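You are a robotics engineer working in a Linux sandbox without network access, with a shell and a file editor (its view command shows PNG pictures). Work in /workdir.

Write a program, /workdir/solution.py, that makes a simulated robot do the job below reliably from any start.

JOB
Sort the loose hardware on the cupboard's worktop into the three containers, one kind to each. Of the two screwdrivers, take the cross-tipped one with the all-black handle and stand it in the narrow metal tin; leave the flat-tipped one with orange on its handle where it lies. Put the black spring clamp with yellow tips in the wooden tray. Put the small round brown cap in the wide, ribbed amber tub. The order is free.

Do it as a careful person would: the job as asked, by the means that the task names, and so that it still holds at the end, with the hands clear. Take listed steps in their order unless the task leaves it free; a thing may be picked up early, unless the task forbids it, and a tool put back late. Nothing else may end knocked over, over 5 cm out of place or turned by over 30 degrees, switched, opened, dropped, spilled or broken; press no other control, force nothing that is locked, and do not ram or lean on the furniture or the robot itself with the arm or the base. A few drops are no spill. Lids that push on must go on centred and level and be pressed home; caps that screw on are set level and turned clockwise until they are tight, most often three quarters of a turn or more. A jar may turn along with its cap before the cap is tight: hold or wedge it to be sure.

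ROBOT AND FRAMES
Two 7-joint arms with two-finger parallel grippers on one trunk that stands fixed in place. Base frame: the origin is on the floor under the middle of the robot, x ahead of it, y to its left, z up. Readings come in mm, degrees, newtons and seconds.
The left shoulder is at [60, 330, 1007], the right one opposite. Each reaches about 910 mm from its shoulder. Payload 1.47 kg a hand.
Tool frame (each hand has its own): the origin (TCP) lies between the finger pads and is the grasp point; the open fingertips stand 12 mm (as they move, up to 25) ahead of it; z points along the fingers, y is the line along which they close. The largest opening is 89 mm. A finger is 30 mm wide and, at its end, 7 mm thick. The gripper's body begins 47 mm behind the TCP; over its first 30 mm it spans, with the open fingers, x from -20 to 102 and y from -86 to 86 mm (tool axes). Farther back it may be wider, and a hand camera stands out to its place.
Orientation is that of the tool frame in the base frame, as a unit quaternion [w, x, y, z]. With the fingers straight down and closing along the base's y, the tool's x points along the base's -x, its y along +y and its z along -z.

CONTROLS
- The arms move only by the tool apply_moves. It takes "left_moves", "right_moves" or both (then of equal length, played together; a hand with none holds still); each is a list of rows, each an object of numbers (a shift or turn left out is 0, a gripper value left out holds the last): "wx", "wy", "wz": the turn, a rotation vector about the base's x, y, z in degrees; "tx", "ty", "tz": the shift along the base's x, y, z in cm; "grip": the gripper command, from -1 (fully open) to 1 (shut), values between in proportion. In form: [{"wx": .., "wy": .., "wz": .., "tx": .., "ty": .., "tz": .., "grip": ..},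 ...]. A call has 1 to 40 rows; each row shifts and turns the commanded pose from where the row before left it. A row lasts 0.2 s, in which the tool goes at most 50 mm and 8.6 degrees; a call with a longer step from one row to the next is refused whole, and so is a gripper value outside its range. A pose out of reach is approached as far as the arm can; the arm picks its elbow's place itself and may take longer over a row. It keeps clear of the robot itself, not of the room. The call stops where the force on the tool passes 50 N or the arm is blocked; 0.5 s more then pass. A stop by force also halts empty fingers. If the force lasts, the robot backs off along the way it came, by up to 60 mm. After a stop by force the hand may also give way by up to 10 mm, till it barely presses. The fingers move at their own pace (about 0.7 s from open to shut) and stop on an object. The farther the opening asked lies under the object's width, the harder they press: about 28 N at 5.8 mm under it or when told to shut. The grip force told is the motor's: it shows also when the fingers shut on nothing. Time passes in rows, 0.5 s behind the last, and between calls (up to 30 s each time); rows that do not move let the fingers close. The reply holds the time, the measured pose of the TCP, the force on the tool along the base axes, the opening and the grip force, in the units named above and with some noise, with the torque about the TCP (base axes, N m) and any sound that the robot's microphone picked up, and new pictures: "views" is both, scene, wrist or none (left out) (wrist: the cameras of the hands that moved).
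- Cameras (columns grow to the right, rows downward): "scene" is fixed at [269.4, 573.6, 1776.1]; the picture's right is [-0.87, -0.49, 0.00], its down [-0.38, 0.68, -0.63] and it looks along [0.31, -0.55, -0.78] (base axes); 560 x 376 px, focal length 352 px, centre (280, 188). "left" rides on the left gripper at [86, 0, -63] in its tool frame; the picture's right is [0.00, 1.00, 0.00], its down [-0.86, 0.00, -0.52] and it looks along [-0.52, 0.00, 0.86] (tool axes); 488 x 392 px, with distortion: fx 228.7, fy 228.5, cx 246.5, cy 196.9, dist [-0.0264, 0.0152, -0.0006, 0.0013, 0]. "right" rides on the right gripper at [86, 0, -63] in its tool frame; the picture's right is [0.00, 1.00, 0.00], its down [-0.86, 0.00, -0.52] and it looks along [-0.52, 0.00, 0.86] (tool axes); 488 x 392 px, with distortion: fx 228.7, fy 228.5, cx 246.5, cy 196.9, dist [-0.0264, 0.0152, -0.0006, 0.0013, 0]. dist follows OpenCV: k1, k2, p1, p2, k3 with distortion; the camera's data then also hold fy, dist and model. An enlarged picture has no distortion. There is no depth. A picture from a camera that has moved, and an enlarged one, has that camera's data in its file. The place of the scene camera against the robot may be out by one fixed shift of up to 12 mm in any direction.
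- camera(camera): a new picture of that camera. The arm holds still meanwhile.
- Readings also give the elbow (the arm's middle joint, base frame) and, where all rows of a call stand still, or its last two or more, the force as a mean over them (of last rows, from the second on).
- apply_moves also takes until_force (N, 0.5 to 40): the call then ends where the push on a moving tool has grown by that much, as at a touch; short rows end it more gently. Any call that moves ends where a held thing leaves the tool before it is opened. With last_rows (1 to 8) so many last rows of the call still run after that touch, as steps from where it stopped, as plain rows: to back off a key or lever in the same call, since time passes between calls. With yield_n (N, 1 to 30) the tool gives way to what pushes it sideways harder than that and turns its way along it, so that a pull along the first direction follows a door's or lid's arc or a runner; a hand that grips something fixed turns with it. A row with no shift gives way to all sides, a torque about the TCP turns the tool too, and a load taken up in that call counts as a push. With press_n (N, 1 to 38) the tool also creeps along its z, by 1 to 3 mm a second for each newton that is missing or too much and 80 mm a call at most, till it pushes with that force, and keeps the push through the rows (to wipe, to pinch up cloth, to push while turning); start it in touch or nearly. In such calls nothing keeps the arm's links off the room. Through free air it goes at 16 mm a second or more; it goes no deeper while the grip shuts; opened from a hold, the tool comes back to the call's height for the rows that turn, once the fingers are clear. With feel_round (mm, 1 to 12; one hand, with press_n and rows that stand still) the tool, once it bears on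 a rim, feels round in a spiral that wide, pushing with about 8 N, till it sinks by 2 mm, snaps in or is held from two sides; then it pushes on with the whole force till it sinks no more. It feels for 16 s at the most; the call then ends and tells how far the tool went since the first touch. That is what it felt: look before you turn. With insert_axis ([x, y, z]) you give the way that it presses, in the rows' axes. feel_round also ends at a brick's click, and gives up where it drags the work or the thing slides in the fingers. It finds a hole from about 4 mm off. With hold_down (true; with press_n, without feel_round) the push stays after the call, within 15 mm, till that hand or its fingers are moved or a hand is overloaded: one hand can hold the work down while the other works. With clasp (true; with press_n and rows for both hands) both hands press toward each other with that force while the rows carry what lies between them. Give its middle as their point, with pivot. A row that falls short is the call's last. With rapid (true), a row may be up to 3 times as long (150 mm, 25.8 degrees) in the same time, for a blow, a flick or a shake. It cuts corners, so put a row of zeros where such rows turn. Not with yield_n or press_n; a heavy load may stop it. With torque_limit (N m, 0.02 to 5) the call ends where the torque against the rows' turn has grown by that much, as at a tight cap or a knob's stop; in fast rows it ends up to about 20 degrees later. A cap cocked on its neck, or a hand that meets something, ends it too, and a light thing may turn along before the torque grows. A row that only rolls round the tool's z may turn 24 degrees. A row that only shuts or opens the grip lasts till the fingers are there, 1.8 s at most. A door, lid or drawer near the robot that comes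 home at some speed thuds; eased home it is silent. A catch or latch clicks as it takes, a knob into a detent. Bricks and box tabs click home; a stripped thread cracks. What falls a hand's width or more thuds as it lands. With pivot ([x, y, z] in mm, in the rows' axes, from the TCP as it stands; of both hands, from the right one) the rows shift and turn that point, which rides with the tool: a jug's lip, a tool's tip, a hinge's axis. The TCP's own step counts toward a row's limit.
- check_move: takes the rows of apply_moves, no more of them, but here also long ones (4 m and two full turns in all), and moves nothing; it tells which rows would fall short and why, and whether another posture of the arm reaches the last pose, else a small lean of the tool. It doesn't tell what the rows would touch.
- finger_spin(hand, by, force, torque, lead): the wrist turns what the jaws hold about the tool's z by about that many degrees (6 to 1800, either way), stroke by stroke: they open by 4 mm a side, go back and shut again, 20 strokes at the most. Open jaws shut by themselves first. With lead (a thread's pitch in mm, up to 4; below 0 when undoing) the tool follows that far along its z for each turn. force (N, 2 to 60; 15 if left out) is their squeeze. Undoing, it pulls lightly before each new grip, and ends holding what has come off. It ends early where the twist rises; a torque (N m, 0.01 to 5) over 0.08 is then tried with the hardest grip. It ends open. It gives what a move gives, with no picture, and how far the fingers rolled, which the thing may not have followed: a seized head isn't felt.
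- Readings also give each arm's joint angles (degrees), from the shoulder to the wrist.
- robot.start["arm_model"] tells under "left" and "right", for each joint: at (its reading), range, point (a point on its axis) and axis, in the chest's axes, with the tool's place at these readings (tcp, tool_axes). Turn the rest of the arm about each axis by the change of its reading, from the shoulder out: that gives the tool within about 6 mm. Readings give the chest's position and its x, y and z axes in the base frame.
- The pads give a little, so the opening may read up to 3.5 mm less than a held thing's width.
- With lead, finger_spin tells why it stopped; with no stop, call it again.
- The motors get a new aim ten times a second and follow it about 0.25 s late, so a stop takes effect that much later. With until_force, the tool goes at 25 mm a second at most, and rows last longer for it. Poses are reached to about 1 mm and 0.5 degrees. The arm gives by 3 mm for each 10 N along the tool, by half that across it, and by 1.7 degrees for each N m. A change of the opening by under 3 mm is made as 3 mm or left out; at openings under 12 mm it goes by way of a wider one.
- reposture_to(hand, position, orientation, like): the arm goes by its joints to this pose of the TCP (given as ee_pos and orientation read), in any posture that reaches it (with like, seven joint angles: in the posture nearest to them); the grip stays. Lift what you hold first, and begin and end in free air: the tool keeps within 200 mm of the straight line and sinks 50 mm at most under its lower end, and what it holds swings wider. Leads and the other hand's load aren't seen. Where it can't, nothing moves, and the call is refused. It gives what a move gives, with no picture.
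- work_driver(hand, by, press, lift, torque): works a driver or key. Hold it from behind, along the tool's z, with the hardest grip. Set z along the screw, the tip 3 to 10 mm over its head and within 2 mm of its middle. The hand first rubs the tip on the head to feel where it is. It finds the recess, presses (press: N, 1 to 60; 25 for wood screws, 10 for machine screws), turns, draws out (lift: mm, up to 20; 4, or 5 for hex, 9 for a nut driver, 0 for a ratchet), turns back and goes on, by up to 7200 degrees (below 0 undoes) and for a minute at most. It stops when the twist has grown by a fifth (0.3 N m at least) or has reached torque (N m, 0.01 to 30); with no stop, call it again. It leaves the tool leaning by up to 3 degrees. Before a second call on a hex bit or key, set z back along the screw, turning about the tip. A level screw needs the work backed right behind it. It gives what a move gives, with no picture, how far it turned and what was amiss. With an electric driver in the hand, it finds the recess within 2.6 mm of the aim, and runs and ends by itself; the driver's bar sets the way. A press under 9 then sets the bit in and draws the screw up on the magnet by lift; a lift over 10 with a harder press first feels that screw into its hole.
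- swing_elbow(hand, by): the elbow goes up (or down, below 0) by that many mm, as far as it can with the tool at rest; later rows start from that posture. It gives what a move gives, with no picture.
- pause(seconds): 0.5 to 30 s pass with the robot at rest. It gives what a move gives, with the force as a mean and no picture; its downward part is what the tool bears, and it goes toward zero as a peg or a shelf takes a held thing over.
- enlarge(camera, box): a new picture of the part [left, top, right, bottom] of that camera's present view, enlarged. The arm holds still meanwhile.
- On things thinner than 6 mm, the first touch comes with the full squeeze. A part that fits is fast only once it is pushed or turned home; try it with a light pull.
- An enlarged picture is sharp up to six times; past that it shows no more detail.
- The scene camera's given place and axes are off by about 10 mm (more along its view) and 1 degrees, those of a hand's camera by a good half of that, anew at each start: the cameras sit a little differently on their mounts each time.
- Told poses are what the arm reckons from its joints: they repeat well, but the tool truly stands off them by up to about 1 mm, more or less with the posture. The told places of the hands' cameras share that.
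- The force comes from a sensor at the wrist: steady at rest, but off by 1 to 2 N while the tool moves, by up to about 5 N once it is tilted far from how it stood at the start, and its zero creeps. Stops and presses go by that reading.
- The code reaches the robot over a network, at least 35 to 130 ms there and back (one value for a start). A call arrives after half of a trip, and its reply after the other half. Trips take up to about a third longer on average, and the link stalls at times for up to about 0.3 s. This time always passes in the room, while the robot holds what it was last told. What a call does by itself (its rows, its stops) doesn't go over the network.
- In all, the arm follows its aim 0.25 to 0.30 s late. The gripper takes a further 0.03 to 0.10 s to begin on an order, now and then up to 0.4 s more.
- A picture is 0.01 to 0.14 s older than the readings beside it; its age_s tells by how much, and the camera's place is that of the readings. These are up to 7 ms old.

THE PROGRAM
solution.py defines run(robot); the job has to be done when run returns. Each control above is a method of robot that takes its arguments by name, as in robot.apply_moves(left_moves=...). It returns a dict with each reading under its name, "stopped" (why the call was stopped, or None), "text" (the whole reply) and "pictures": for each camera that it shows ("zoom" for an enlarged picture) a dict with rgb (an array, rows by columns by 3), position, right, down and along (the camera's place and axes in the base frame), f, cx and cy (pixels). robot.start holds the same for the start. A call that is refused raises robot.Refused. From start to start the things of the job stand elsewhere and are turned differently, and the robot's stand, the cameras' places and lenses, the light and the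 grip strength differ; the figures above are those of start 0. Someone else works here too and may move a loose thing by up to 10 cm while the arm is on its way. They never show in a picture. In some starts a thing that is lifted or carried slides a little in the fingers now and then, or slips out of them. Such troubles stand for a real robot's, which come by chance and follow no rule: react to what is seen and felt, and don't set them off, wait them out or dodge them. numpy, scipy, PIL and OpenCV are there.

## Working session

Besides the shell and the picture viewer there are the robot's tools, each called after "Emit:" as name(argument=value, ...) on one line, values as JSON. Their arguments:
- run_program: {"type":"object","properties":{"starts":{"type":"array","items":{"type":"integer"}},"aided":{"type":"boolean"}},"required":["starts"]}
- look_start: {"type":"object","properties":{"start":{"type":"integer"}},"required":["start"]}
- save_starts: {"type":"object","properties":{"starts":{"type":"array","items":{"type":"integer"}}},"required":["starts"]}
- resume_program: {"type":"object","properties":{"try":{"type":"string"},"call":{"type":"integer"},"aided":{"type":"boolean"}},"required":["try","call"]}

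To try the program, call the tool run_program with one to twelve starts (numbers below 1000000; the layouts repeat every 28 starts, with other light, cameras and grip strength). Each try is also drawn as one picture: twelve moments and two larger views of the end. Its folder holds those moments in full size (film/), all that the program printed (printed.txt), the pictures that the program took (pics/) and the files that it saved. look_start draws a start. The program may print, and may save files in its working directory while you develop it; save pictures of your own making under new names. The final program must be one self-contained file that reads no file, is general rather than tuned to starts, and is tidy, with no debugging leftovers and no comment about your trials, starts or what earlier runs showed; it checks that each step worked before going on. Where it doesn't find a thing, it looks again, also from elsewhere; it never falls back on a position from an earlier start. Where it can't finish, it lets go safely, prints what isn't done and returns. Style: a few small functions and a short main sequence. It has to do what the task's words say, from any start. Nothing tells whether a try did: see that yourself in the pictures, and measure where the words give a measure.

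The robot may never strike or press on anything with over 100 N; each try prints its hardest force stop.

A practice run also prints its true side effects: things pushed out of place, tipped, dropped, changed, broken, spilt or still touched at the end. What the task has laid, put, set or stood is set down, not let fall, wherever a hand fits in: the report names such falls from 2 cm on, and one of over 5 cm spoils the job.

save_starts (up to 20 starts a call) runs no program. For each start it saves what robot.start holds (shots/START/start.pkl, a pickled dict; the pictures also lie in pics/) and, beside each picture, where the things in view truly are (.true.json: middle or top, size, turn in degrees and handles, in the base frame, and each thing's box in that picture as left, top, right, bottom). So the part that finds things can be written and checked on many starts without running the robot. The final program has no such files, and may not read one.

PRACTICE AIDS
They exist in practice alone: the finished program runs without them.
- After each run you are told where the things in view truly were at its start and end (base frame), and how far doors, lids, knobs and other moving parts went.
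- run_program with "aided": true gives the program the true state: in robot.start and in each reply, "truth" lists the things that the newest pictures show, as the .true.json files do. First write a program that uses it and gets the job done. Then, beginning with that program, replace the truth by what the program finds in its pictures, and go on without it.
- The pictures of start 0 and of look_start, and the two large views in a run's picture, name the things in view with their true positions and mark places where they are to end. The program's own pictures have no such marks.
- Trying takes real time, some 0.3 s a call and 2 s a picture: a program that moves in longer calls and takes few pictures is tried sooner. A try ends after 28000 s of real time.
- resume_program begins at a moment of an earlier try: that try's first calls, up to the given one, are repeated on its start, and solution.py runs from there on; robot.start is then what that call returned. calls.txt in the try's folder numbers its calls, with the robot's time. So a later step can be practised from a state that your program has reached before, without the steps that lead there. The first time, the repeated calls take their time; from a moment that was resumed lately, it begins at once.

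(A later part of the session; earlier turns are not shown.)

```bash
cd /workdir && ls && wc -l src/*.py my/*.py && cat src/a_head.py src/b_hand.py
```

```text
my
pics
runs
shots
solution.py
src
start0
   85 src/a_head.py
  150 src/b_hand.py
  168 src/d_jobs.py
   51 my/aided_main.py
   63 my/base.py
   65 my/cal.py
   36 my/dbg.py
   10 my/ds.py
   12 my/mm.py
   17 my/mont.py
   24 my/t1.py
   25 my/t2.py
   26 my/t3.py
   19 my/t4.py
   10 my/tab.py
  761 total
"""Sort a screwdriver, a spring clamp and a cap into their tin, tray and tub.

Lengths are in mm and angles in degrees, in the robot's base frame unless said otherwise.
"""
from collections import namedtuple
from itertools import combinations, product

import cv2
import numpy as np
from scipy import ndimage
from scipy.optimize import least_squares
from scipy.spatial.transform import Rotation

WORKTOP = 850.0
UP = np.array([0.0, 0.0, 1.0])


class Setback(Exception):
    """A step did not work; the worktop has to be looked at again."""


# ---------------------------------------------------------------- geometry

def wrap(angle):
    return (angle + 180) % 360 - 180


def heading(yaw):
    return np.array([np.cos(np.radians(yaw)), np.sin(np.radians(yaw)), 0.0])


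def bearing(vector):
    return np.degrees(np.arctan2(vector[1], vector[0]))


def turn(x=0.0, y=0.0, z=0.0):
    return Rotation.from_euler("xyz", [x, y, z], degrees=True).as_matrix()


class Frame(namedtuple("Frame", "pos axes")):
    """Place and orientation of a rigid body."""

    def __call__(self, points):
        return np.asarray(points) @ self.axes.T + self.pos

    def __matmul__(self, other):
        return Frame(self(other.pos), self.axes @ other.axes)

    def inverse(self):
        return Frame(-self.axes.T @ self.pos, self.axes.T)

    @property
    def yaw(self):
        return bearing(self.axes[:, 0])


def lying(x, y, yaw=0.0, z=WORKTOP):
    return Frame(np.array([x, y, z], float), turn(z=yaw))


class Pose(namedtuple("Pose", "pos yaw tilt")):
    """A tool pose: its camera side faces yaw, and the fingers lean from straight down toward there by tilt."""

    @property
    def frame(self):
        return Frame(np.asarray(self.pos, float), turn(180, -self.tilt, self.yaw))

    def moved(self, shift):
        return self._replace(pos=np.add(self.pos, shift))

    def raised_to(self, z):
        return self.moved((z - self.pos[2]) * UP)


def line(a, b, n):
    return np.linspace(a, b, n)


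def ring(radius, z, n=24):
    return np.array([radius * heading(a) + z * UP for a in np.arange(n) * 360 / n])


def mirrored(points):
    """The points and their mirror images across the x-z plane."""
    return np.vstack([points, np.multiply(points, [1, -1, 1])])


# ---------------------------------------------------------------- the hands

SHOULDER = {"left": np.array([60.0, 330.0, 1007.0]), "right": np.array([60.0, -330.0, 1007.0])}
WRIST = np.array([-76.0, 0.0, -247.0])  # centre of the wrist in the tool frame, the camera facing away from it
WRIST_REACH = 628.0
MAX_YAW = 150.0  # from the arm's own bearing; the last joint ends soon after
LENS = np.array([86.0, 0.0, -63.0])
LENS_TILT = 31.0  # the tool's tilt at which its camera looks straight down
FULL_OPENING = 89.0


def finger_reach(opening):
    """How far the fingertips stand ahead of the TCP; they swing on links of 55 mm."""
    return np.sqrt(55**2 - ((opening - 18) / 2) ** 2) - 30


def finger_outline(opening):
    """Convex pieces (pad, bracket, link) of the finger on the tool's +y side, as corner points."""
    y, z = opening / 2, finger_reach(opening)
    elbow = (57 + 0.33 * opening, -38 - 0.38 * opening)
    pad = product((-15, 15), (y, y + 7), (z, z - 40))
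    bracket = product((-9, 9), (y + 5, y + 14), (z - 8, z - 45))
    link = [(x, *p) for x in (-13, 13) for p in ((y, z - 42), (y + 19, z - 45), (12, -55), elbow)]
    return [np.array(list(piece), float) for piece in (pad, bracket, link)]


def hand_points(opening):
    """Points on the outside of the hand and the wrist, in the tool frame."""
    edges = [line(a, b, 5) for piece in finger_outline(opening) for a, b in combinations(piece, 2)]
    body = [line((-x, y, z), (x, y, z), 5) for x, z in ((24, -50), (32, -105), (38, -155)) for y in (0, 25, 48)]
    box = list(product((-56,), (0, 19), (-82, -121)))
    camera = [(x, y, z) for x, z in ((70, -72), (95, -60), (112, -85)) for y in (0, 18)]
    wrist = [ring(52, z, 12) + (x, 0, 0) for x, z in ((0, -190), (0, -250), (-76, -215), (-76, -280))]
    return mirrored(np.vstack(edges + body + wrist + [box, camera]))


def camera_over(x, y, z, yaw=0.0, tilt=LENS_TILT):
    """The tool pose that puts its camera at this place."""
    return Pose(np.array([x, y, z]) - turn(180, -tilt, yaw) @ LENS, yaw, tilt)


class Hand:
    """One arm with its gripper and camera."""

    def __init__(self, robot, side, readings):
        self.robot, self.side, self.readings = robot, side, readings
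        self.outward = np.sign(SHOULDER[side][1])
        self.mount_error = np.zeros(6)
        self.wood_tint = None

    def call(self, control, **arguments):
        reply = getattr(self.robot, control)(**arguments)
        self.readings.update(reply)
        return reply

    @property
    def opening(self):
        return self.readings[self.side + "_width"]

    @property
    def frame(self):
        w, x, y, z = self.readings[self.side + "_orientation"]
        return Frame(np.array(self.readings[self.side + "_ee_pos"]), Rotation.from_quat([x, y, z, w]).as_matrix())

    @property
    def pose(self):
        pos, axes = self.frame
        return Pose(pos, bearing(axes[:, 1]) + 90, np.degrees(np.arctan2(axes[2, 0], -axes[2, 2])))

    def arm_bearing(self, pos):
        return bearing(np.subtract(pos, SHOULDER[self.side]))

    def twist(self, pose):
        """How far the last joint is turned from its middle, roughly."""
        return wrap(pose.yaw - self.arm_bearing(pose.frame(WRIST * UP)))

    def stretch(self, pose):
        """The distance from the shoulder to the wrist."""
        to_axis = pose.frame(WRIST * UP) - SHOULDER[self.side]
        along = pose.frame.axes[:, 2]
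        side = np.cross(np.cross(UP, heading(bearing(to_axis))), along)
        return np.linalg.norm(to_axis + abs(WRIST[0]) * side / np.linalg.norm(side))

    def reaches(self, pose):
        return abs(self.twist(pose)) < MAX_YAW and self.stretch(pose) < WRIST_REACH

    def between(self, a, b, step=45.0, sweep=8.0):
        """Poses from a to b; the yaw goes the way round that the last joint allows."""
        spin = self.twist(b) - self.twist(a)
        spin += wrap(b.yaw - a.yaw - spin)
        shift, lean = np.subtract(b.pos, a.pos), b.tilt - a.tilt
        n = int(np.ceil(max(np.linalg.norm(shift) / step, np.hypot(spin, lean) / sweep, 1)))
        return [Pose(a.pos + shift * t, a.yaw + spin * t, a.tilt + lean * t) for t in np.arange(1, n + 1) / n]

    def rows(self, route, **pace):
        rows, last = [], self.frame
        for a, b in zip([self.pose, *route], route):
            for pose in self.between(a, b, **pace):
                now = pose.frame
                spin = Rotation.from_matrix(now.axes @ last.axes.T).as_rotvec(degrees=True)
                rows.append(dict(zip(("tx", "ty", "tz", "wx", "wy", "wz"), map(float, (*(now.pos - last.pos) / 10, *spin)))))
                last = now
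        return rows

    def can_follow(self, *route):
        reply = self.robot.check_move(**{self.side + "_moves": self.rows(route, step=400, sweep=35)})
        return "fall short" not in reply["text"]

    def follow(self, *route, until_force=None, **pace):
        """Move along the route; returns why the arm stopped early, or None."""
        rows = self.rows(route, **pace)
        guard = {"until_force": until_force} if until_force else {}
        for i in range(0, len(rows), 40):
            stopped = self.call("apply_moves", **{self.side + "_moves": rows[i:i + 40]}, **guard)["stopped"]
            if stopped:
                return stopped
        return None

    def move(self, *route, **pace):
        """Move through free air, and make sure that the tool arrives."""
        stopped = self.follow(*route, **pace)
        (pos, axes), goal = self.frame, route[-1].frame
        if stopped or np.linalg.norm(pos - goal.pos) > 8 or np.linalg.norm(axes - goal.axes) > 0.1:
            raise Setback(f"the {self.side} hand did not arrive ({stopped or 'out of reach'})")

    def feel_toward(self, goal, force=4.0):
        """Go slowly until the goal or a touch; returns how far short of the goal the tool is."""
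        for _ in range(4):
            before = self.frame.pos
            if not self.follow(goal, until_force=force, step=4.5, sweep=2) or np.linalg.norm(self.frame.pos - before) < 2:
                break
        return np.linalg.norm(self.frame.pos - goal.pos)

    def open_to(self, opening):
        self.call("apply_moves", **{self.side + "_moves": [{"grip": float(np.clip(1 - 2 * opening / FULL_OPENING, -1, 1))}]})

    def rise(self, height=230.0):
        """Go up to this height over the worktop, and draw back where the arm is too stretched for that."""
        pose = self.pose
        if pose.pos[2] < WORKTOP + height:
            goal = pose.raised_to(WORKTOP + height)
            while self.stretch(goal) > WRIST_REACH:
                goal = goal.moved(-10 * heading(self.arm_bearing(goal.pos)))
            self.follow(goal)

    def park(self):
        self.rise()
        self.follow(camera_over(350, 370 * self.outward, WORKTOP + 440))
```

```bash
cd /workdir && cat src/d_jobs.py my/aided_main.py my/dbg.py
```

```text
# ---------------------------------------------------------------- room for the hand

# What stands in the way, in each thing's frame: upright walls (from, to, half thickness, height).
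SOLIDS = {
    "cap": [((0, 0), (0, 0), 19, 16)],
    "screwdriver": [((-90, 0), (-15, 0), 17, 31), ((0, 0), (96, 0), 3, 19)],
    "flat screwdriver": [((-95, 0), (-15, 0), 18, 33), ((0, 0), (110, 0), 4, 20)],
    "clamp": [((a, s * b), (c, s * d), r, 26) for s in (1, -1) for a, b, c, d, r in
              ((-79, 41, -43, 36, 8), (-60, 32, -10, 21, 8), (-10, 21, 30, 20, 7), (30, 20, 63, 2, 7), (0, 0, 0, 20, 10))],
    "tin": [((0, 0), (0, 0), 32, 100)],
    "tub": [((0, 0), (0, 0), 92, 115)],
    "tray": [((s * 101, -81), (s * 101, 81), 4, 50) for s in (1, -1)] + [((-101, s * 81), (101, s * 81), 4, 50) for s in (1, -1)],
    "standing screwdriver": [((0, 0), (0, 0), 45, 210)],
}
FLOOR = {"tin": 3.0, "tray": 8.0, "tub": 12.0}
SHAFT_HEIGHT = 15.5
BUTT = np.array([-106.0, 0.0, SHAFT_HEIGHT])


def clearance(points, things):
    """The least distance from these points to any of the things; below 0 where they overlap."""
    least = np.inf
    for name, frame in things.items():
        local = frame.inverse()(points)
        for a, b, half, height in SOLIDS[name]:
            span, offset = np.subtract(b, a), local[:, :2] - a
            along = np.clip(offset @ span / max(span @ span, 1), 0, 1)
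            beside = np.linalg.norm(offset - along[:, None] * span, axis=1) - half
            least = min(least, np.maximum(beside, local[:, 2] - height).min())
    return least


def solid_points(name):
    """Points round a thing, in its own frame."""
    return np.vstack([line((*a, z), (*b, z), 6) + rim for a, b, half, height in SOLIDS[name]
                      for z in (0, height) for rim in ring(half, 0, 6)])


def without(things, *names):
    return {name: frame for name, frame in things.items() if name not in names}


# ---------------------------------------------------------------- choosing a grasp

Grasp = namedtuple("Grasp", "pose width cost")
Plan = namedtuple("Plan", "hand grasp opening place")
HOVER = 100.0


def pinch(point, yaw, tilt, width, cost, floor):
    """The grasp whose pads meet this point, with the closed fingertips just over the floor."""
    lean = np.radians(tilt)
    z = floor + 2.5 + finger_reach(width) * np.cos(lean) + 14 * abs(np.sin(lean))
    pos = point - (z - point[2]) * np.tan(lean) * heading(yaw)
    return Grasp(Pose(np.array([*pos[:2], z]), yaw, tilt), width, cost)


def cap_grasps(cap):
    for yaw, tilt in product(range(-180, 180, 15), (17, 21, 25, 29)):
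        yield pinch(cap((0, 0, 9)) + 4 * heading(yaw), yaw, tilt, 38, (tilt - 17) / 2, cap.pos[2])


def clamp_grasps(clamp):
    """Across the body near the pivot, or else on one of the two handles."""
    spots = [(4, 0, 0, 57, 0), (18, 0, 0, 55, 3), (-44, 32, -12, 22, 8), (-44, -32, 12, 22, 8)]
    for (x, y, angle, width, cost), flip, tilt in product(spots, (0, 180), (0, 12, -12)):
        cost += abs(tilt) / 3 + (1 if flip == 0 else 0)
        yield pinch(clamp((x, y, 12)), clamp.yaw + angle + flip, tilt, width, cost, clamp.pos[2])


def screwdriver_grasps(driver):
    """On the shaft, so that the handle can go all the way down into the tin."""
    for x, tilt in product((20, 32, 44), (-16, -8, 0)):
        yield pinch(driver((x, 0, SHAFT_HEIGHT)), driver.yaw, tilt, 6, (x - 20) / 6 + (tilt + 16) / 6, driver.pos[2])


# ---------------------------------------------------------------- choosing how to set down

def tub_places(hand, tub, held):
    """The hand only fits with its widest part in the tub's middle and its camera over the rim."""
    tilt = np.degrees(np.arctan2(-held.axes[0, 2], held.axes[2, 2] * -1)) * -1
    for swing in (0, 20, -20):
        yaw = hand.arm_bearing(tub.pos) + swing
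        axes = turn(180, -tilt, yaw)
        z = tub.pos[2] + FLOOR["tub"] - (axes @ held.pos)[2]
        middle = tub((0, 0, 105))
        yield Pose(middle + axes[:, 2] * (z - middle[2]) / axes[2, 2], yaw, tilt), abs(swing) / 10


def tray_places(hand, tray, held):
    """The clamp lies level, along the tray and in its middle."""
    tilt = np.degrees(np.arctan2(held.axes[0, 2], -held.axes[2, 2]))
    skew = (Pose(np.zeros(3), 0, tilt).frame @ held).yaw
    for flip in (0, 180):
        pose = Pose(np.zeros(3), tray.yaw + flip - skew, tilt)
        yield pose.moved(tray((0, 0, FLOOR["tray"])) - (pose.frame @ held)((-8, 0, 0))), 0


def tin_places(hand, tin, held):
    """The screwdriver stands upright on its butt in the tin's middle."""
    tilt = np.degrees(np.arctan2(held.axes[0, 0], -held.axes[2, 0]))
    for swing in (0, 15, -15, 30, -30, 45, -45):
        pose = Pose(np.zeros(3), hand.arm_bearing(tin.pos) + swing, tilt)
        yield pose.moved(tin((0, 0, FLOOR["tin"])) - (pose.frame @ held)(BUTT)), abs(swing) / 15


Job = namedtuple("Job", "thing container grasps places")
JOBS = [Job("clamp", "tray", clamp_grasps, tray_places),
        Job("cap", "tub", cap_grasps, tub_places),
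        Job("screwdriver", "tin", screwdriver_grasps, tin_places)]


def entry(job, place):
    """The pose from which the thing is lowered into its container, just over the rim."""
    rise = SOLIDS[job.container][0][3] - FLOOR[job.container] + 18
    axis = place.frame.axes[:, 2] if job.container == "tub" else -UP
    return place.moved(axis * rise / axis[2])


def strain(hand, pose):
    return max(abs(hand.twist(pose)) - 60, 0) / 25 + max(hand.stretch(pose) - 520, 0) / 30


def best_place(hand, job, things, held, opening):
    """The (cost, pose) of the best way to set the held thing down, or None."""
    others = without(things, job.thing, *(["tub"] if job.container == "tub" else []))
    options = []
    for pose, cost in job.places(hand, things[job.container], held):
        if hand.reaches(pose) and hand.reaches(entry(job, pose)):
            room = clearance(pose.frame(hand_points(opening + 8)), others)
            if room > 0:
                options.append((cost + strain(hand, pose) + max(12 - room, 0), pose))
    return min(options, key=lambda option: option[0], default=None)


def plans(hands, job, things):
    """All ways to do the job that leave the hand room, the best one first."""
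    thing, found = things[job.thing], []
    for grasp in job.grasps(thing):
        able = [hand for hand in hands if hand.reaches(grasp.pose) and hand.reaches(grasp.pose.moved(HOVER * UP))]
        if not able:
            continue
        rooms = []
        for gap in (13, 9, 5):
            opening = min(grasp.width + 2 * gap, FULL_OPENING)
            points = grasp.pose.frame(hand_points(opening))
            rooms.append((min(clearance(points, without(things, job.thing)), clearance(points, {job.thing: thing}) + 2), opening))
        room, opening = max(rooms)
        for hand in able if room > 1 else []:
            place = best_place(hand, job, things, grasp.pose.frame.inverse() @ thing, grasp.width)
            if place:
                cost = grasp.cost + place[0] + strain(hand, grasp.pose) + 2 * max(8 - room, 0)
                found.append((cost, Plan(hand, grasp, opening, place[1])))
    return [plan for _, plan in sorted(found, key=lambda option: option[0])]


def carry_route(hand, job, things, held, start, goal):
    """Up, across and down to the goal, no higher than it takes to pass over everything."""
    points = np.vstack([hand_points(hand.opening), held(solid_points(job.thing))])
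    others = without(things, job.thing)
    for z in np.arange(max(start.pos[2], goal.pos[2]), WORKTOP + 380, 15):
        route = [start.raised_to(z), goal.raised_to(z), goal]
        swept = np.vstack([pose.frame(points) for pose in hand.between(*route[:2], step=20)])
        if min(clearance(swept, others), swept[:, 2].min() - WORKTOP) > 14:
            return route
    raise Setback(f"there is no free way to the {job.container}")


def snap(hand): hand.call('enlarge',camera=hand.side,box=[0,0,488,392])
def things_now(done):
    t={n:true_frame(n) for n in TRUTH if n not in done}
    return t
def inhand(hand,job,tag):
    snap(hand); t=TRUTH[job.thing]; log('   INHAND',tag,job.thing,np.round(hand.frame.inverse()(t['centre']),0),'yaw',round(wrap(t['yaw']-hand.pose.yaw)),'tilt',t['tilt'],'z',t['foot_top_z'])
def do(hands,job,done):
    things=things_now(done)
    for _ in range(4):
        plan=next(p for p in plans(hands,job,things) if p.hand.can_follow(p.grasp.pose.moved(HOVER*UP),p.grasp.pose,p.grasp.pose.moved(HOVER*UP),entry(job,p.place),p.place))
        hand=plan.hand; g=plan.grasp.pose
        log('PLAN',job.thing,hand.side,np.round(g.pos),round(g.yaw),g.tilt,plan.grasp.width,plan.opening,'->',np.round(plan.place.pos),round(plan.place.yaw),round(plan.place.tilt))
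        for o in hands:
            if o is not hand: o.park()
        hand.rise(); hand.open_to(plan.opening); hand.move(g.raised_to(WORKTOP+230),g.moved(HOVER*UP)); snap(hand)
        new=things_now(done); ch={n:np.round(new[n].pos-things[n].pos) for n in things if np.linalg.norm(new[n].pos-things[n].pos)>2}
        things=new
        if ch: log('MOVED at hover',ch); print('moved at hover',ch); continue
        hand.feel_toward(g); snap(hand)
        new=things_now(done); ch={n:np.round(new[n].pos-things[n].pos) for n in things if np.linalg.norm(new[n].pos-things[n].pos)>2}
        things=new
        if ch: log('MOVED at low',ch); print('moved at low',ch); continue
        break
    hand.open_to(0); inhand(hand,job,'closed')
    held=hand.frame.inverse()@things[job.thing]
    hand.move(hand.pose.moved(30*UP),step=15); inhand(hand,job,'lifted')
    place=best_place(hand,job,things,held,hand.opening)[1]
    for p in carry_route(hand,job,things,held,hand.pose,entry(job,place)):
        hand.move(p,step=30,sweep=6); inhand(hand,job,'carry')
    axis=(place.pos-entry(job,place).pos); axis/=np.linalg.norm(axis)
    short=hand.feel_toward(place.moved(8*axis),3); log('short',short); inhand(hand,job,'down')
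    hand.open_to(hand.opening+8)
    if job.thing=='screwdriver':
        hand.open_to(80); hand.move(hand.pose.moved(-70*heading(hand.pose.yaw)),step=10)
    else: hand.feel_toward(entry(job,place),6)
    hand.rise(); snap(hand)
def run(robot):
    rd=dict(robot.start); hands=[Hand(robot,s,rd) for s in('left','right')]
    for h in hands: h.move(camera_over(470,220*h.outward,1290)); snap(h)
    for h in hands: h.move(camera_over(670,200*h.outward,1290)); snap(h); h.park()
    done=[]
    for job in JOBS:
        for k in range(3):
            try: do(hands,job,done); done.append(job.thing); break
            except Setback as e:
                print('setback',job.thing,e); log('SETBACK',e)
                for h in hands:
                    if h.opening<80: h.open_to(60); h.rise(); h.open_to(89); h.move(camera_over(560,200*h.outward,1290)); snap(h)
                log('  now',TRUTH[job.thing])


# ---- DEBUG (not in the final file)
import pickle, time
def log(*a): print(*a,file=open('trace.txt','a'))
TRUTH={}; PICS=[]
NAMES={'cross screwdriver':'screwdriver','spring clamp':'clamp','lid':'cap','swab tin':'tin','wooden tray':'tray','wax tub':'tub','amber glue tub':'tub','flat screwdriver':'flat screwdriver'}
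def note_truth(rep):
    for t in rep.get('truth',[]):
        n=NAMES.get(t['name'])
        if n and ('centre' in t or n not in TRUTH or 'centre' not in TRUTH[n] or n in('tub','tin')):
            c=t.get('centre',t.get('top')); o=TRUTH.get(n)
            if o and 'centre' in o and 'centre' not in t and np.hypot(*np.subtract(c,o['centre'])[:2])<2: continue
            TRUTH[n]=t
def true_frame(n):
    t=TRUTH[n]; c=t.get('centre',t.get('top')); yaw=t['yaw'] if 'centre' in t else 90
    f=lying(c[0],c[1],yaw)
    return Frame(f((8,-24,0)),f.axes) if n=='clamp' else f
class Spy:
    def __init__(s,robot): s.r=robot; s.start=robot.start; s.Refused=robot.Refused; s.n=0; s.st=dict(robot.start); note_truth(robot.start)
    def __getattr__(s,k):
        def f(**kw):
            rep=getattr(s.r,k)(**kw); s.n+=1; note_truth(rep); s.st.update(rep)
            if k=='apply_moves':
                h='left' if 'left_moves' in kw else 'right'; rows=kw[h+'_moves']
                log(f"#{s.n} t={rep['t']} {h[0]} n={len(rows)}",'g=%.2f'%rows[-1]['grip'] if 'grip' in rows[-1] else '', 'uf' if 'until_force' in kw else '',np.round(rep[h+'_ee_pos']),'j',np.round(rep[h+'_joint angles']).astype(int),'w',rep[h+'_width'],'F',rep[h+'_force'],(rep['stopped'] or '')[:90],*[f'{a}={b}' for a,b in rep.items() if not a.startswith(('left','right','chest')) and a not in('t','text','truth','pictures','stopped')])
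            elif k=='check_move':
                if 'fall short' in rep['text']: log(f'#{s.n} check',rep['text'][:160])
            elif rep.get('pictures'):
                PICS.append(dict(n=s.n,cam=kw.get('camera'),box=kw.get('box'),pic=list(rep['pictures'].values())[0],truth=dict(TRUTH),seen=[t['name'] for t in rep.get('truth',[])],st={a:b for a,b in s.st.items() if a not in('pictures','truth','text','arm_model')}))
            return rep
        return f
_run=run
def run(robot):
    try: _run(Spy(robot))
    finally: pickle.dump(PICS,open('log.pkl','wb'))
```

```bash
cd /workdir && cat my/cal.py my/ds.py my/t4.py my/mm.py
```

```text
import sys;sys.path.insert(0,'my')
from ds import *
from scipy.spatial.transform import Rotation as Rot
from scipy.optimize import least_squares
from scipy import ndimage as ndi
import itertools,time
class View:
    def __init__(s,pic,fix=np.zeros(8)):
        s.pic=pic; s.rgb=pic['rgb']; A=np.c_[pic['right'],pic['down'],pic['along']]
        s.pos=pic['position']+A@fix[:3]; s.A=A@Rot.from_rotvec(fix[3:6],degrees=True).as_matrix()
        s.f=pic['f']*(1+fix[7]/100); s.c=np.array([pic['cx'],pic['cy']])
    def pix(s,X):
        d=(X-s.pos)@s.A; return s.c+s.f*d[...,:2]/np.maximum(d[...,2:],1)
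    def hit(s,uv,z):
        d=np.concatenate([(uv-s.c)/s.f,np.ones(uv.shape[:-1]+(1,))],-1)@s.A.T
        return s.pos+d*((z-s.pos[2])/d[...,2])[...,None]
    def ortho(s,im,z,x0,x1,y0,y1,step,border=0):
        x,y=np.meshgrid(np.arange(x0,x1,step),np.arange(y0,y1,step),indexing='ij')
        uv=(s.pix(np.dstack([x,y,np.full(x.shape,z)]))-OFF).astype('f4')
        return cv2.remap(im,uv[...,0],uv[...,1],cv2.INTER_LINEAR,borderValue=border)
OFF=0.5
def chroma(rgb):
    l=np.log(cv2.GaussianBlur(rgb.astype('f4'),(0,0),.8)+4)
    return np.dstack([l.mean(2),l[...,0]-l[...,1],l[...,1]-l[...,2]])
def wood(rgb):
    c=chroma(rgb); m=(c[...,2]>.12)&(c[...,0]>np.percentile(c[...,0],60))
    ref=np.median(c[m],0); d=c-ref
    return (abs(d[...,1])<.07)&(abs(d[...,2])<.15)&(d[...,0]>-.6),d
def calibrate(pics,free=range(7),verbose=False):
    fix=np.zeros(8); step=1.5; box=(330,1000,-480,480)
    for it,search in enumerate((14,4)):
        V=[View(p,fix) for p in pics]; O=[];M=[]
        for v in V:
            m,d=wood(v.rgb)
            o=v.ortho(np.log(v.rgb.astype('f4').mean(2)+4),850+fix[6],*box,step)
            mm=v.ortho(m.astype('f4'),850+fix[6],*box,step)>.9
            O.append(cv2.GaussianBlur(o,(0,0),1.)-cv2.GaussianBlur(o,(0,0),4)); M.append(ndi.minimum_filter(mm,41))
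        pairs=[]
        r=14
        for a,b in itertools.combinations(range(len(V)),2):
            both=M[a]&M[b]; A=[];B=[]
            for i in range(r+search,both.shape[0]-r-search,12):
                for j in range(r+search,both.shape[1]-r-search,12):
                    if not both[i,j]: continue
                    n=cv2.matchTemplate(O[b][i-r-search:i+r+search+1,j-r-search:j+r+search+1],O[a][i-r:i+r+1,j-r:j+r+1],cv2.TM_CCOEFF_NORMED)
                    p,q=np.unravel_index(n.argmax(),n.shape)
                    if n[p,q]<.65 or min(p,q)==0 or max(p,q)==2*search: continue
                    dp=(n[p+1,q]-n[p-1,q])/2/(2*n[p,q]-n[p+1,q]-n[p-1,q]); dq=(n[p,q+1]-n[p,q-1])/2/(2*n[p,q]-n[p,q+1]-n[p,q-1])
                    X=np.array([box[0]+i*step,box[2]+j*step,850+fix[6]]); A.append(X); B.append(X+[(p+dp-search)*step,(q+dq-search)*step,0])
            if A: pairs.append((a,b,V[a].pix(np.array(A)),V[b].pix(np.array(B))))
        def res(x):
            f=fix.copy(); f[list(free)]=x; W=[View(p,f) for p in pics]
            return np.concatenate([(W[a].hit(u,850+f[6])-W[b].hit(w,850+f[6]))[:,:2].ravel() for a,b,u,w in pairs]+[f/[5,5,5,.5,.5,.5,20,2]])
        s=least_squares(res,fix[list(free)],loss='soft_l1',f_scale=.5); s=least_squares(res,s.x,loss='cauchy',f_scale=.7); fix[list(free)]=s.x
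    return fix,sum(len(p[2]) for p in pairs),np.median(abs(s.fun))
if __name__=='__main__':
    out={}
    np.set_printoptions(precision=2,suppress=True,linewidth=150)
    for s in range(12):
        L=load('005',s)
        for h in('left','right'):
            pics=[e['pic'] for e in L if e['cam']==h and e['tag'] in('near','far','cal','tray','clamp','tub','tin','cap','driver')]
            t=time.time(); f,n,m=calibrate(pics,range(8)); f2,n2,m2=calibrate(pics[:4],range(6)); out[s,h]=f
            print(s,h[0],f,n,round(m,2),'|',f2[:6],n2,round(m2,2))
    pickle.dump(out,open('my/cal.pkl','wb'))
import pickle,numpy as np,cv2,glob
def load(run,s): return pickle.load(open(f'runs/{run}_start{s}/log.pkl','rb'))
def sheet(ims,cols,name='my/a.png',labels=None):
    h=max(i.shape[0] for i in ims);w=max(i.shape[1] for i in ims)
    M=np.zeros((h*((len(ims)+cols-1)//cols),w*cols,3),np.uint8)
    for k,i in enumerate(ims):
        i=np.ascontiguousarray(i if i.ndim==3 else np.dstack([i]*3)).astype(np.uint8).copy()
        if labels: cv2.putText(i,str(labels[k]),(4,14),0,.5,(255,0,0),1)
        M[(k//cols)*h:(k//cols)*h+i.shape[0],(k%cols)*w:(k%cols)*w+i.shape[1]]=i
    cv2.imwrite(name,M[...,::-1])
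import sys,json,pickle,time;sys.path.insert(0,'.')
import solution as S, numpy as np
for s in range(28):
    S.TRUTH.clear()
    for k in (s,s+28):
      try:
        for c in ['left','right','scene']: S.note_truth({'truth':json.load(open(f'shots/{k}/pics/000_{c}.true.json'))['things']})
      except FileNotFoundError: pass
    if s<12: S.note_truth({'truth':list(pickle.load(open(f'runs/005_start{s}/log.pkl','rb'))[-1]['truth'].values())})
    if 'tub' not in S.TRUTH: S.TRUTH['tub']=dict(top=[790,-260,862],yaw=0)
    things={n:S.true_frame(n) for n in S.TRUTH}
    hands=[S.Hand(None,h,{}) for h in('left','right')]; o=[]
    t=time.time()
    for job in S.JOBS:
        P=S.plans(hands,job,things)
        if P: p=P[0]; o.append(f"{len(P):3d} {p.hand.side[0]} tw{p.hand.twist(p.grasp.pose):5.0f} t{p.grasp.pose.tilt:3d} w{p.grasp.width}/{p.opening:.0f} >{p.hand.twist(p.place):4.0f} t{p.place.tilt:3.0f} s{p.hand.stretch(p.place):.0f}")
        else: o.append('NONE')
        things.pop(job.thing)
    print(s,' | '.join(o),round(time.time()-t,1))
import sys
from PIL import Image, ImageDraw
out=sys.argv[1]; cols=int(sys.argv[2]); sc=float(sys.argv[3]); fs=sys.argv[4:]
ims=[]
for f in fs:
    im=Image.open(f).convert('RGB')
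    if sc!=1: im=im.resize((int(im.width*sc),int(im.height*sc)),Image.LANCZOS)
    ImageDraw.Draw(im).text((4,4),'/'.join(f.split('/')[-3::2]),fill=(255,0,0)); ims.append(im)
w=max(i.width for i in ims);h=max(i.height for i in ims)
M=Image.new('RGB',(w*cols,h*((len(ims)+cols-1)//cols)))
for k,i in enumerate(ims): M.paste(i,((k%cols)*w,(k//cols)*h))
M.save(out)
```

```bash
cd /workdir && python my/mm.py my/a.png 2 1.4 start0/pics/000_scene.png start0/pics/000_left.png start0/pics/000_right.png shots/10/pics/000_scene.png
```

```text
(no output)
```

View /workdir/my/a.png

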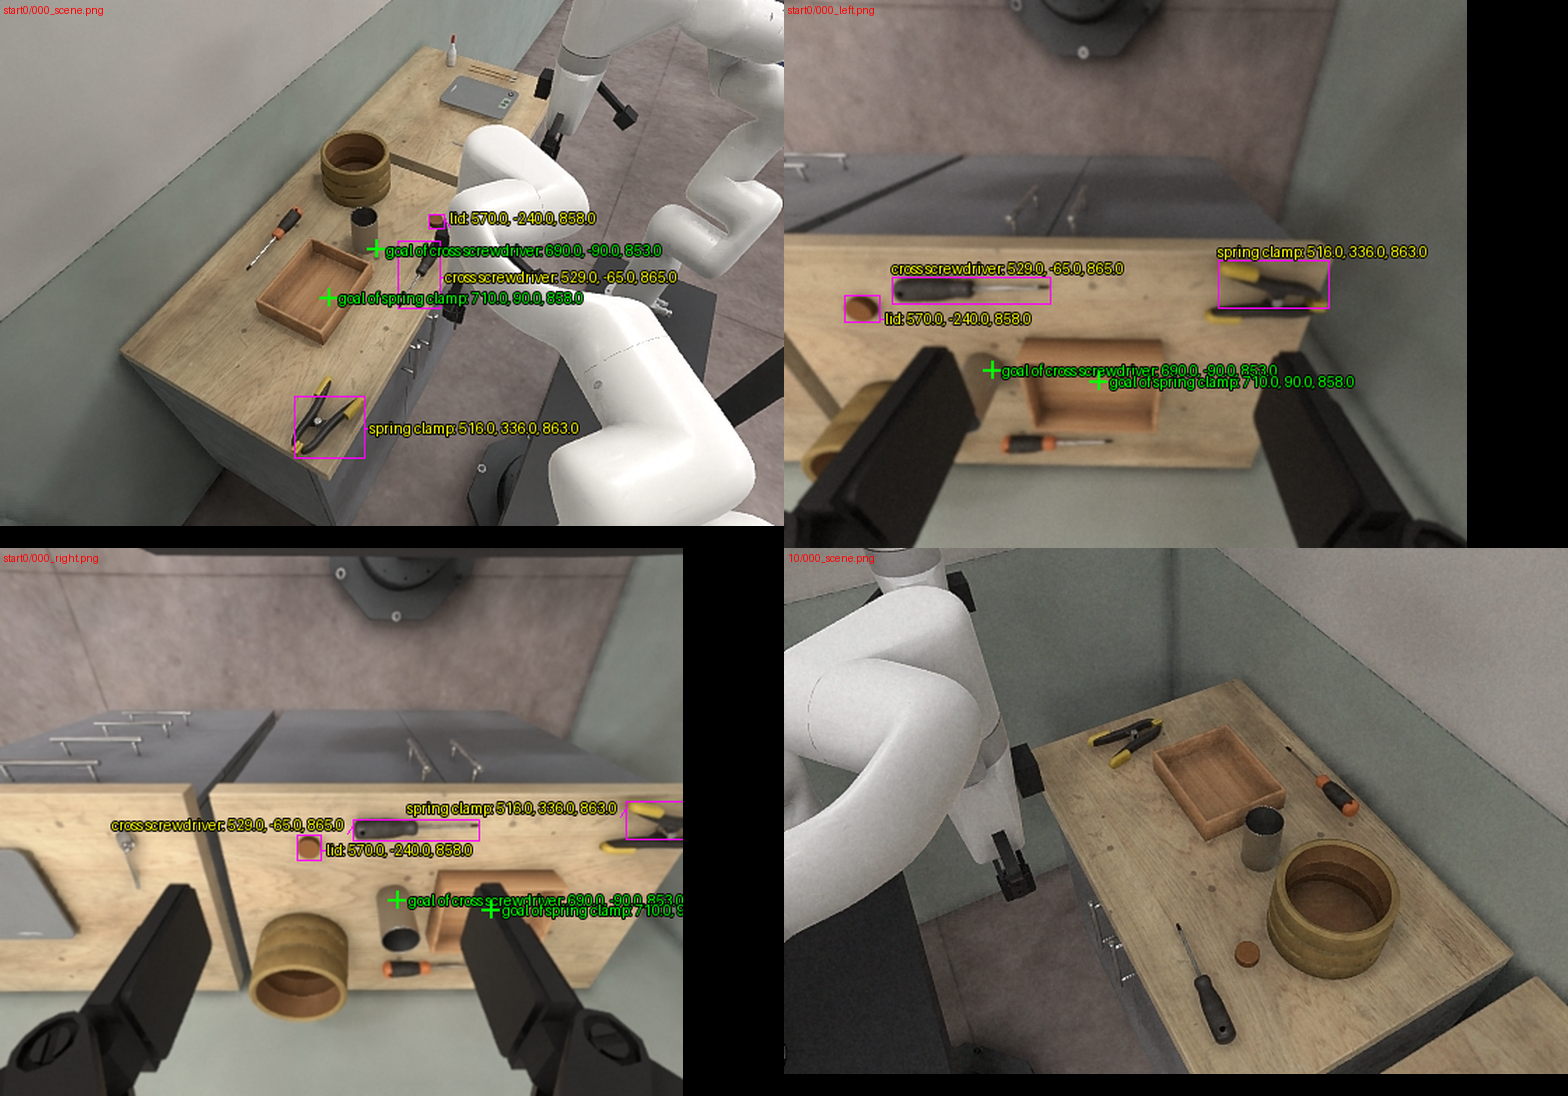

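Emit:
run_program(starts=[0,1,2,3,4,5], aided=true)

```text
start 0: the program ran to its end; ended at 124 s after 83 calls; force stops 0; side effects: none; picture: runs/007_start0/film.png
truly, at the start (base frame, mm): cross screwdriver middle [529.0, -65.0, 865.0], turned 90.0 degrees; swab tin top [690.0, -90.0, 853.0], turned 90.0 degrees; spring clamp middle [516.0, 336.0, 863.0], turned 85.0 degrees; wooden tray top [710.0, 90.0, 858.0], turned 88.0 degrees; lid middle [570.0, -240.0, 858.0], turned 90.0 degrees
truly, at the end (base frame, mm): cross screwdriver middle [685.0, -92.0, 955.0], turned -158.0 degrees; swab tin top [689.0, -90.0, 853.0], turned 90.0 degrees; spring clamp middle [689.0, 90.0, 871.0], turned 90.0 degrees; wooden tray top [710.0, 90.0, 858.0], turned 88.0 degrees; lid middle [857.0, -260.0, 870.0], turned 65.0 degrees; swab tin middle [689.0, -90.0, 900.0], turned 90.0 degrees; amber glue tub middle [820.0, -264.0, 907.0], turned 98.0 degrees; wooden tray middle [710.0, 90.0, 875.0], turned 90.0 degrees; flat screwdriver middle [890.0, 10.0, 865.0], turned 90.0 degrees
truly, parts that move: right glue cupboard door turns from 0 (shut) to 108 (open) degrees: 0 at the start, 0 to 0 on the way, 0 at the end

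start 1: the program ran to its end; ended at 149 s after 95 calls; force stops 0; side effects: none; picture: runs/007_start1/film.png
truly, at the start (base frame, mm): cross screwdriver middle [558.0, 53.0, 865.0], turned -68.0 degrees; swab tin top [716.0, 0.0, 853.0], turned 90.0 degrees; spring clamp middle [503.0, 362.0, 863.0], turned -105.0 degrees; wooden tray top [736.0, 180.0, 858.0], turned 88.0 degrees; lid middle [596.0, -150.0, 858.0], turned 90.0 degrees; swab tin middle [716.0, 0.0, 900.0], turned 90.0 degrees
truly, at the end (base frame, mm): cross screwdriver middle [558.0, 53.0, 865.0], turned -68.0 degrees; swab tin top [716.0, 0.0, 853.0], turned 90.0 degrees; spring clamp middle [711.0, 179.0, 871.0], turned 92.0 degrees; wooden tray top [738.0, 180.0, 858.0], turned 87.0 degrees; lid middle [778.0, -223.0, 870.0], turned 68.0 degrees; wooden tray middle [738.0, 180.0, 875.0], turned 89.0 degrees; swab tin middle [716.0, 0.0, 900.0], turned 90.0 degrees; teaspoon middle [550.0, -500.0, 857.0], turned 170.0 degrees
truly, parts that move: left glue cupboard door turns from 0 (shut) to 108 (open) degrees: 0 at the start, 0 to 0 on the way, 0 at the end
moved at low {'clamp': array([ -4., -73.,   0.])}
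setback screwdriver the left hand did not arrive (out of reach)
setback screwdriver the left hand did not arrive (out of reach)
setback screwdriver the left hand did not arrive (out of reach)

start 2: the program ran to its end; ended at 150 s after 93 calls; force stops 0; side effects: none; picture: runs/007_start2/film.png
truly, at the start (base frame, mm): cross screwdriver middle [460.0, -65.0, 865.0], turned 153.0 degrees; swab tin top [625.0, -50.0, 853.0], turned 90.0 degrees; spring clamp middle [436.0, 229.0, 863.0], turned -69.0 degrees; wooden tray top [645.0, 130.0, 858.0], turned 88.0 degrees; lid middle [505.0, -200.0, 858.0], turned 90.0 degrees; wax tub top [787.0, -252.0, 862.0], turned -87.0 degrees; swab tin middle [625.0, -50.0, 900.0], turned 90.0 degrees; wooden tray middle [645.0, 130.0, 875.0], turned 90.0 degrees
truly, at the end (base frame, mm): cross screwdriver middle [620.0, -54.0, 955.0], turned -152.0 degrees; swab tin top [625.0, -50.0, 853.0], turned 90.0 degrees; spring clamp middle [624.0, 131.0, 871.0], turned 90.0 degrees; wooden tray top [645.0, 130.0, 858.0], turned 88.0 degrees; lid middle [809.0, -251.0, 870.0], turned 126.0 degrees; wax tub top [787.0, -252.0, 862.0], turned -87.0 degrees; swab tin middle [625.0, -50.0, 900.0], turned 90.0 degrees; wooden tray middle [645.0, 130.0, 875.0], turned 90.0 degrees; amber glue tub middle [787.0, -252.0, 907.0], turned -87.0 degrees; flat screwdriver middle [825.0, 50.0, 865.0], turned 90.0 degrees
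truly, parts that move: left glue cupboard door turns from 0 (shut) to 108 (open) degrees: 0 at the start, 0 to 0 on the way, 0 at the end; right glue cupboard door turns from 0 (shut) to 108 (open) degrees: 0 at the start, 0 to 0 on the way, 0 at the end
moved at low {'clamp': array([ 30., -67.,   0.])}

start 3: the program ran to its end; ended at 133 s after 84 calls; force stops 0; side effects: none; picture: runs/007_start3/film.png
truly, at the start (base frame, mm): cross screwdriver middle [510.0, 55.0, 865.0], turned 90.0 degrees; swab tin top [640.0, 35.0, 853.0], turned 90.0 degrees; spring clamp middle [547.0, 383.0, 863.0], turned -4.0 degrees; wooden tray top [660.0, 215.0, 858.0], turned 88.0 degrees; lid middle [520.0, -115.0, 858.0], turned 90.0 degrees; wax tub top [782.0, -232.0, 862.0], turned 134.0 degrees; swab tin middle [640.0, 35.0, 900.0], turned 90.0 degrees; wooden tray middle [660.0, 215.0, 875.0], turned 90.0 degrees
truly, at the end (base frame, mm): cross screwdriver middle [636.0, 38.0, 955.0], turned 154.0 degrees; swab tin top [640.0, 35.0, 853.0], turned 90.0 degrees; spring clamp middle [682.0, 215.0, 871.0], turned -90.0 degrees; wooden tray top [660.0, 215.0, 858.0], turned 88.0 degrees; lid middle [805.0, -228.0, 870.0], turned 113.0 degrees; wax tub top [783.0, -231.0, 862.0], turned 134.0 degrees; swab tin middle [640.0, 35.0, 900.0], turned 90.0 degrees; wooden tray middle [660.0, 215.0, 875.0], turned 90.0 degrees; flat screwdriver middle [840.0, 135.0, 865.0], turned 90.0 degrees; amber glue tub middle [783.0, -231.0, 907.0], turned 134.0 degrees; teaspoon middle [550.0, -500.0, 857.0], turned 170.0 degrees
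truly, parts that move: right glue cupboard door turns from 0 (shut) to 108 (open) degrees: 0 at the start, 0 to 0 on the way, 0 at the end

start 4: the program ran to its end; ended at 124 s after 85 calls; force stops 0; side effects: none; picture: runs/007_start4/film.png
truly, at the start (base frame, mm): cross screwdriver middle [460.0, -107.0, 865.0], turned 90.0 degrees; swab tin top [590.0, -127.0, 853.0], turned 90.0 degrees; spring clamp middle [461.0, 138.0, 863.0], turned 78.0 degrees; wooden tray top [610.0, 53.0, 858.0], turned 88.0 degrees; lid middle [470.0, -277.0, 858.0], turned 90.0 degrees; wooden tray middle [610.0, 53.0, 875.0], turned 90.0 degrees; swab tin middle [590.0, -127.0, 900.0], turned 90.0 degrees
truly, at the end (base frame, mm): cross screwdriver middle [584.0, -129.0, 955.0], turned -158.0 degrees; swab tin top [589.0, -127.0, 853.0], turned 90.0 degrees; spring clamp middle [583.0, 53.0, 871.0], turned 92.0 degrees; wooden tray top [610.0, 53.0, 858.0], turned 88.0 degrees; lid middle [808.0, -279.0, 870.0], turned 126.0 degrees; swab tin middle [589.0, -127.0, 900.0], turned 90.0 degrees; wooden tray middle [610.0, 53.0, 875.0], turned 90.0 degrees; amber glue tub middle [786.0, -281.0, 907.0], turned 67.0 degrees; flat screwdriver middle [790.0, -27.0, 865.0], turned 90.0 degrees
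truly, parts that move: left glue cupboard door turns from 0 (shut) to 108 (open) degrees: 0 at the start, 0 to 0 on the way, 0 at the end; right glue cupboard door turns from 0 (shut) to 108 (open) degrees: 0 at the start, 0 to 0 on the way, 0 at the end

start 5: the program ran to its end; ended at 152 s after 94 calls; force stops 0; side effects: none; picture: runs/007_start5/film.png
truly, at the start (base frame, mm): cross screwdriver middle [529.0, -17.0, 865.0], turned -80.0 degrees; swab tin top [690.0, -64.0, 853.0], turned 90.0 degrees; spring clamp middle [600.0, 382.0, 863.0], turned -46.0 degrees; wooden tray top [710.0, 116.0, 858.0], turned 88.0 degrees; lid middle [570.0, -214.0, 858.0], turned 90.0 degrees; wax tub top [806.0, -246.0, 862.0], turned -5.0 degrees
truly, at the end (base frame, mm): cross screwdriver middle [686.0, -65.0, 955.0], turned -156.0 degrees; swab tin top [691.0, -64.0, 853.0], turned 90.0 degrees; spring clamp middle [687.0, 117.0, 871.0], turned 90.0 degrees; wooden tray top [710.0, 116.0, 858.0], turned 88.0 degrees; lid middle [834.0, -243.0, 870.0], turned 127.0 degrees; wax tub top [807.0, -246.0, 862.0], turned -5.0 degrees; swab tin middle [691.0, -64.0, 900.0], turned 90.0 degrees; amber glue tub middle [807.0, -246.0, 907.0], turned -5.0 degrees; wooden tray middle [710.0, 116.0, 875.0], turned 90.0 degrees; flat screwdriver middle [890.0, 36.0, 865.0], turned 90.0 degrees
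truly, parts that move: left glue cupboard door turns from 0 (shut) to 108 (open) degrees: 0 at the start, 0 to 0 on the way, 0 at the end; right glue cupboard door turns from 0 (shut) to 108 (open) degrees: 0 at the start, 0 to 0 on the way, 0 at the end
moved at low {'clamp': array([-51., -62.,   0.])}
```

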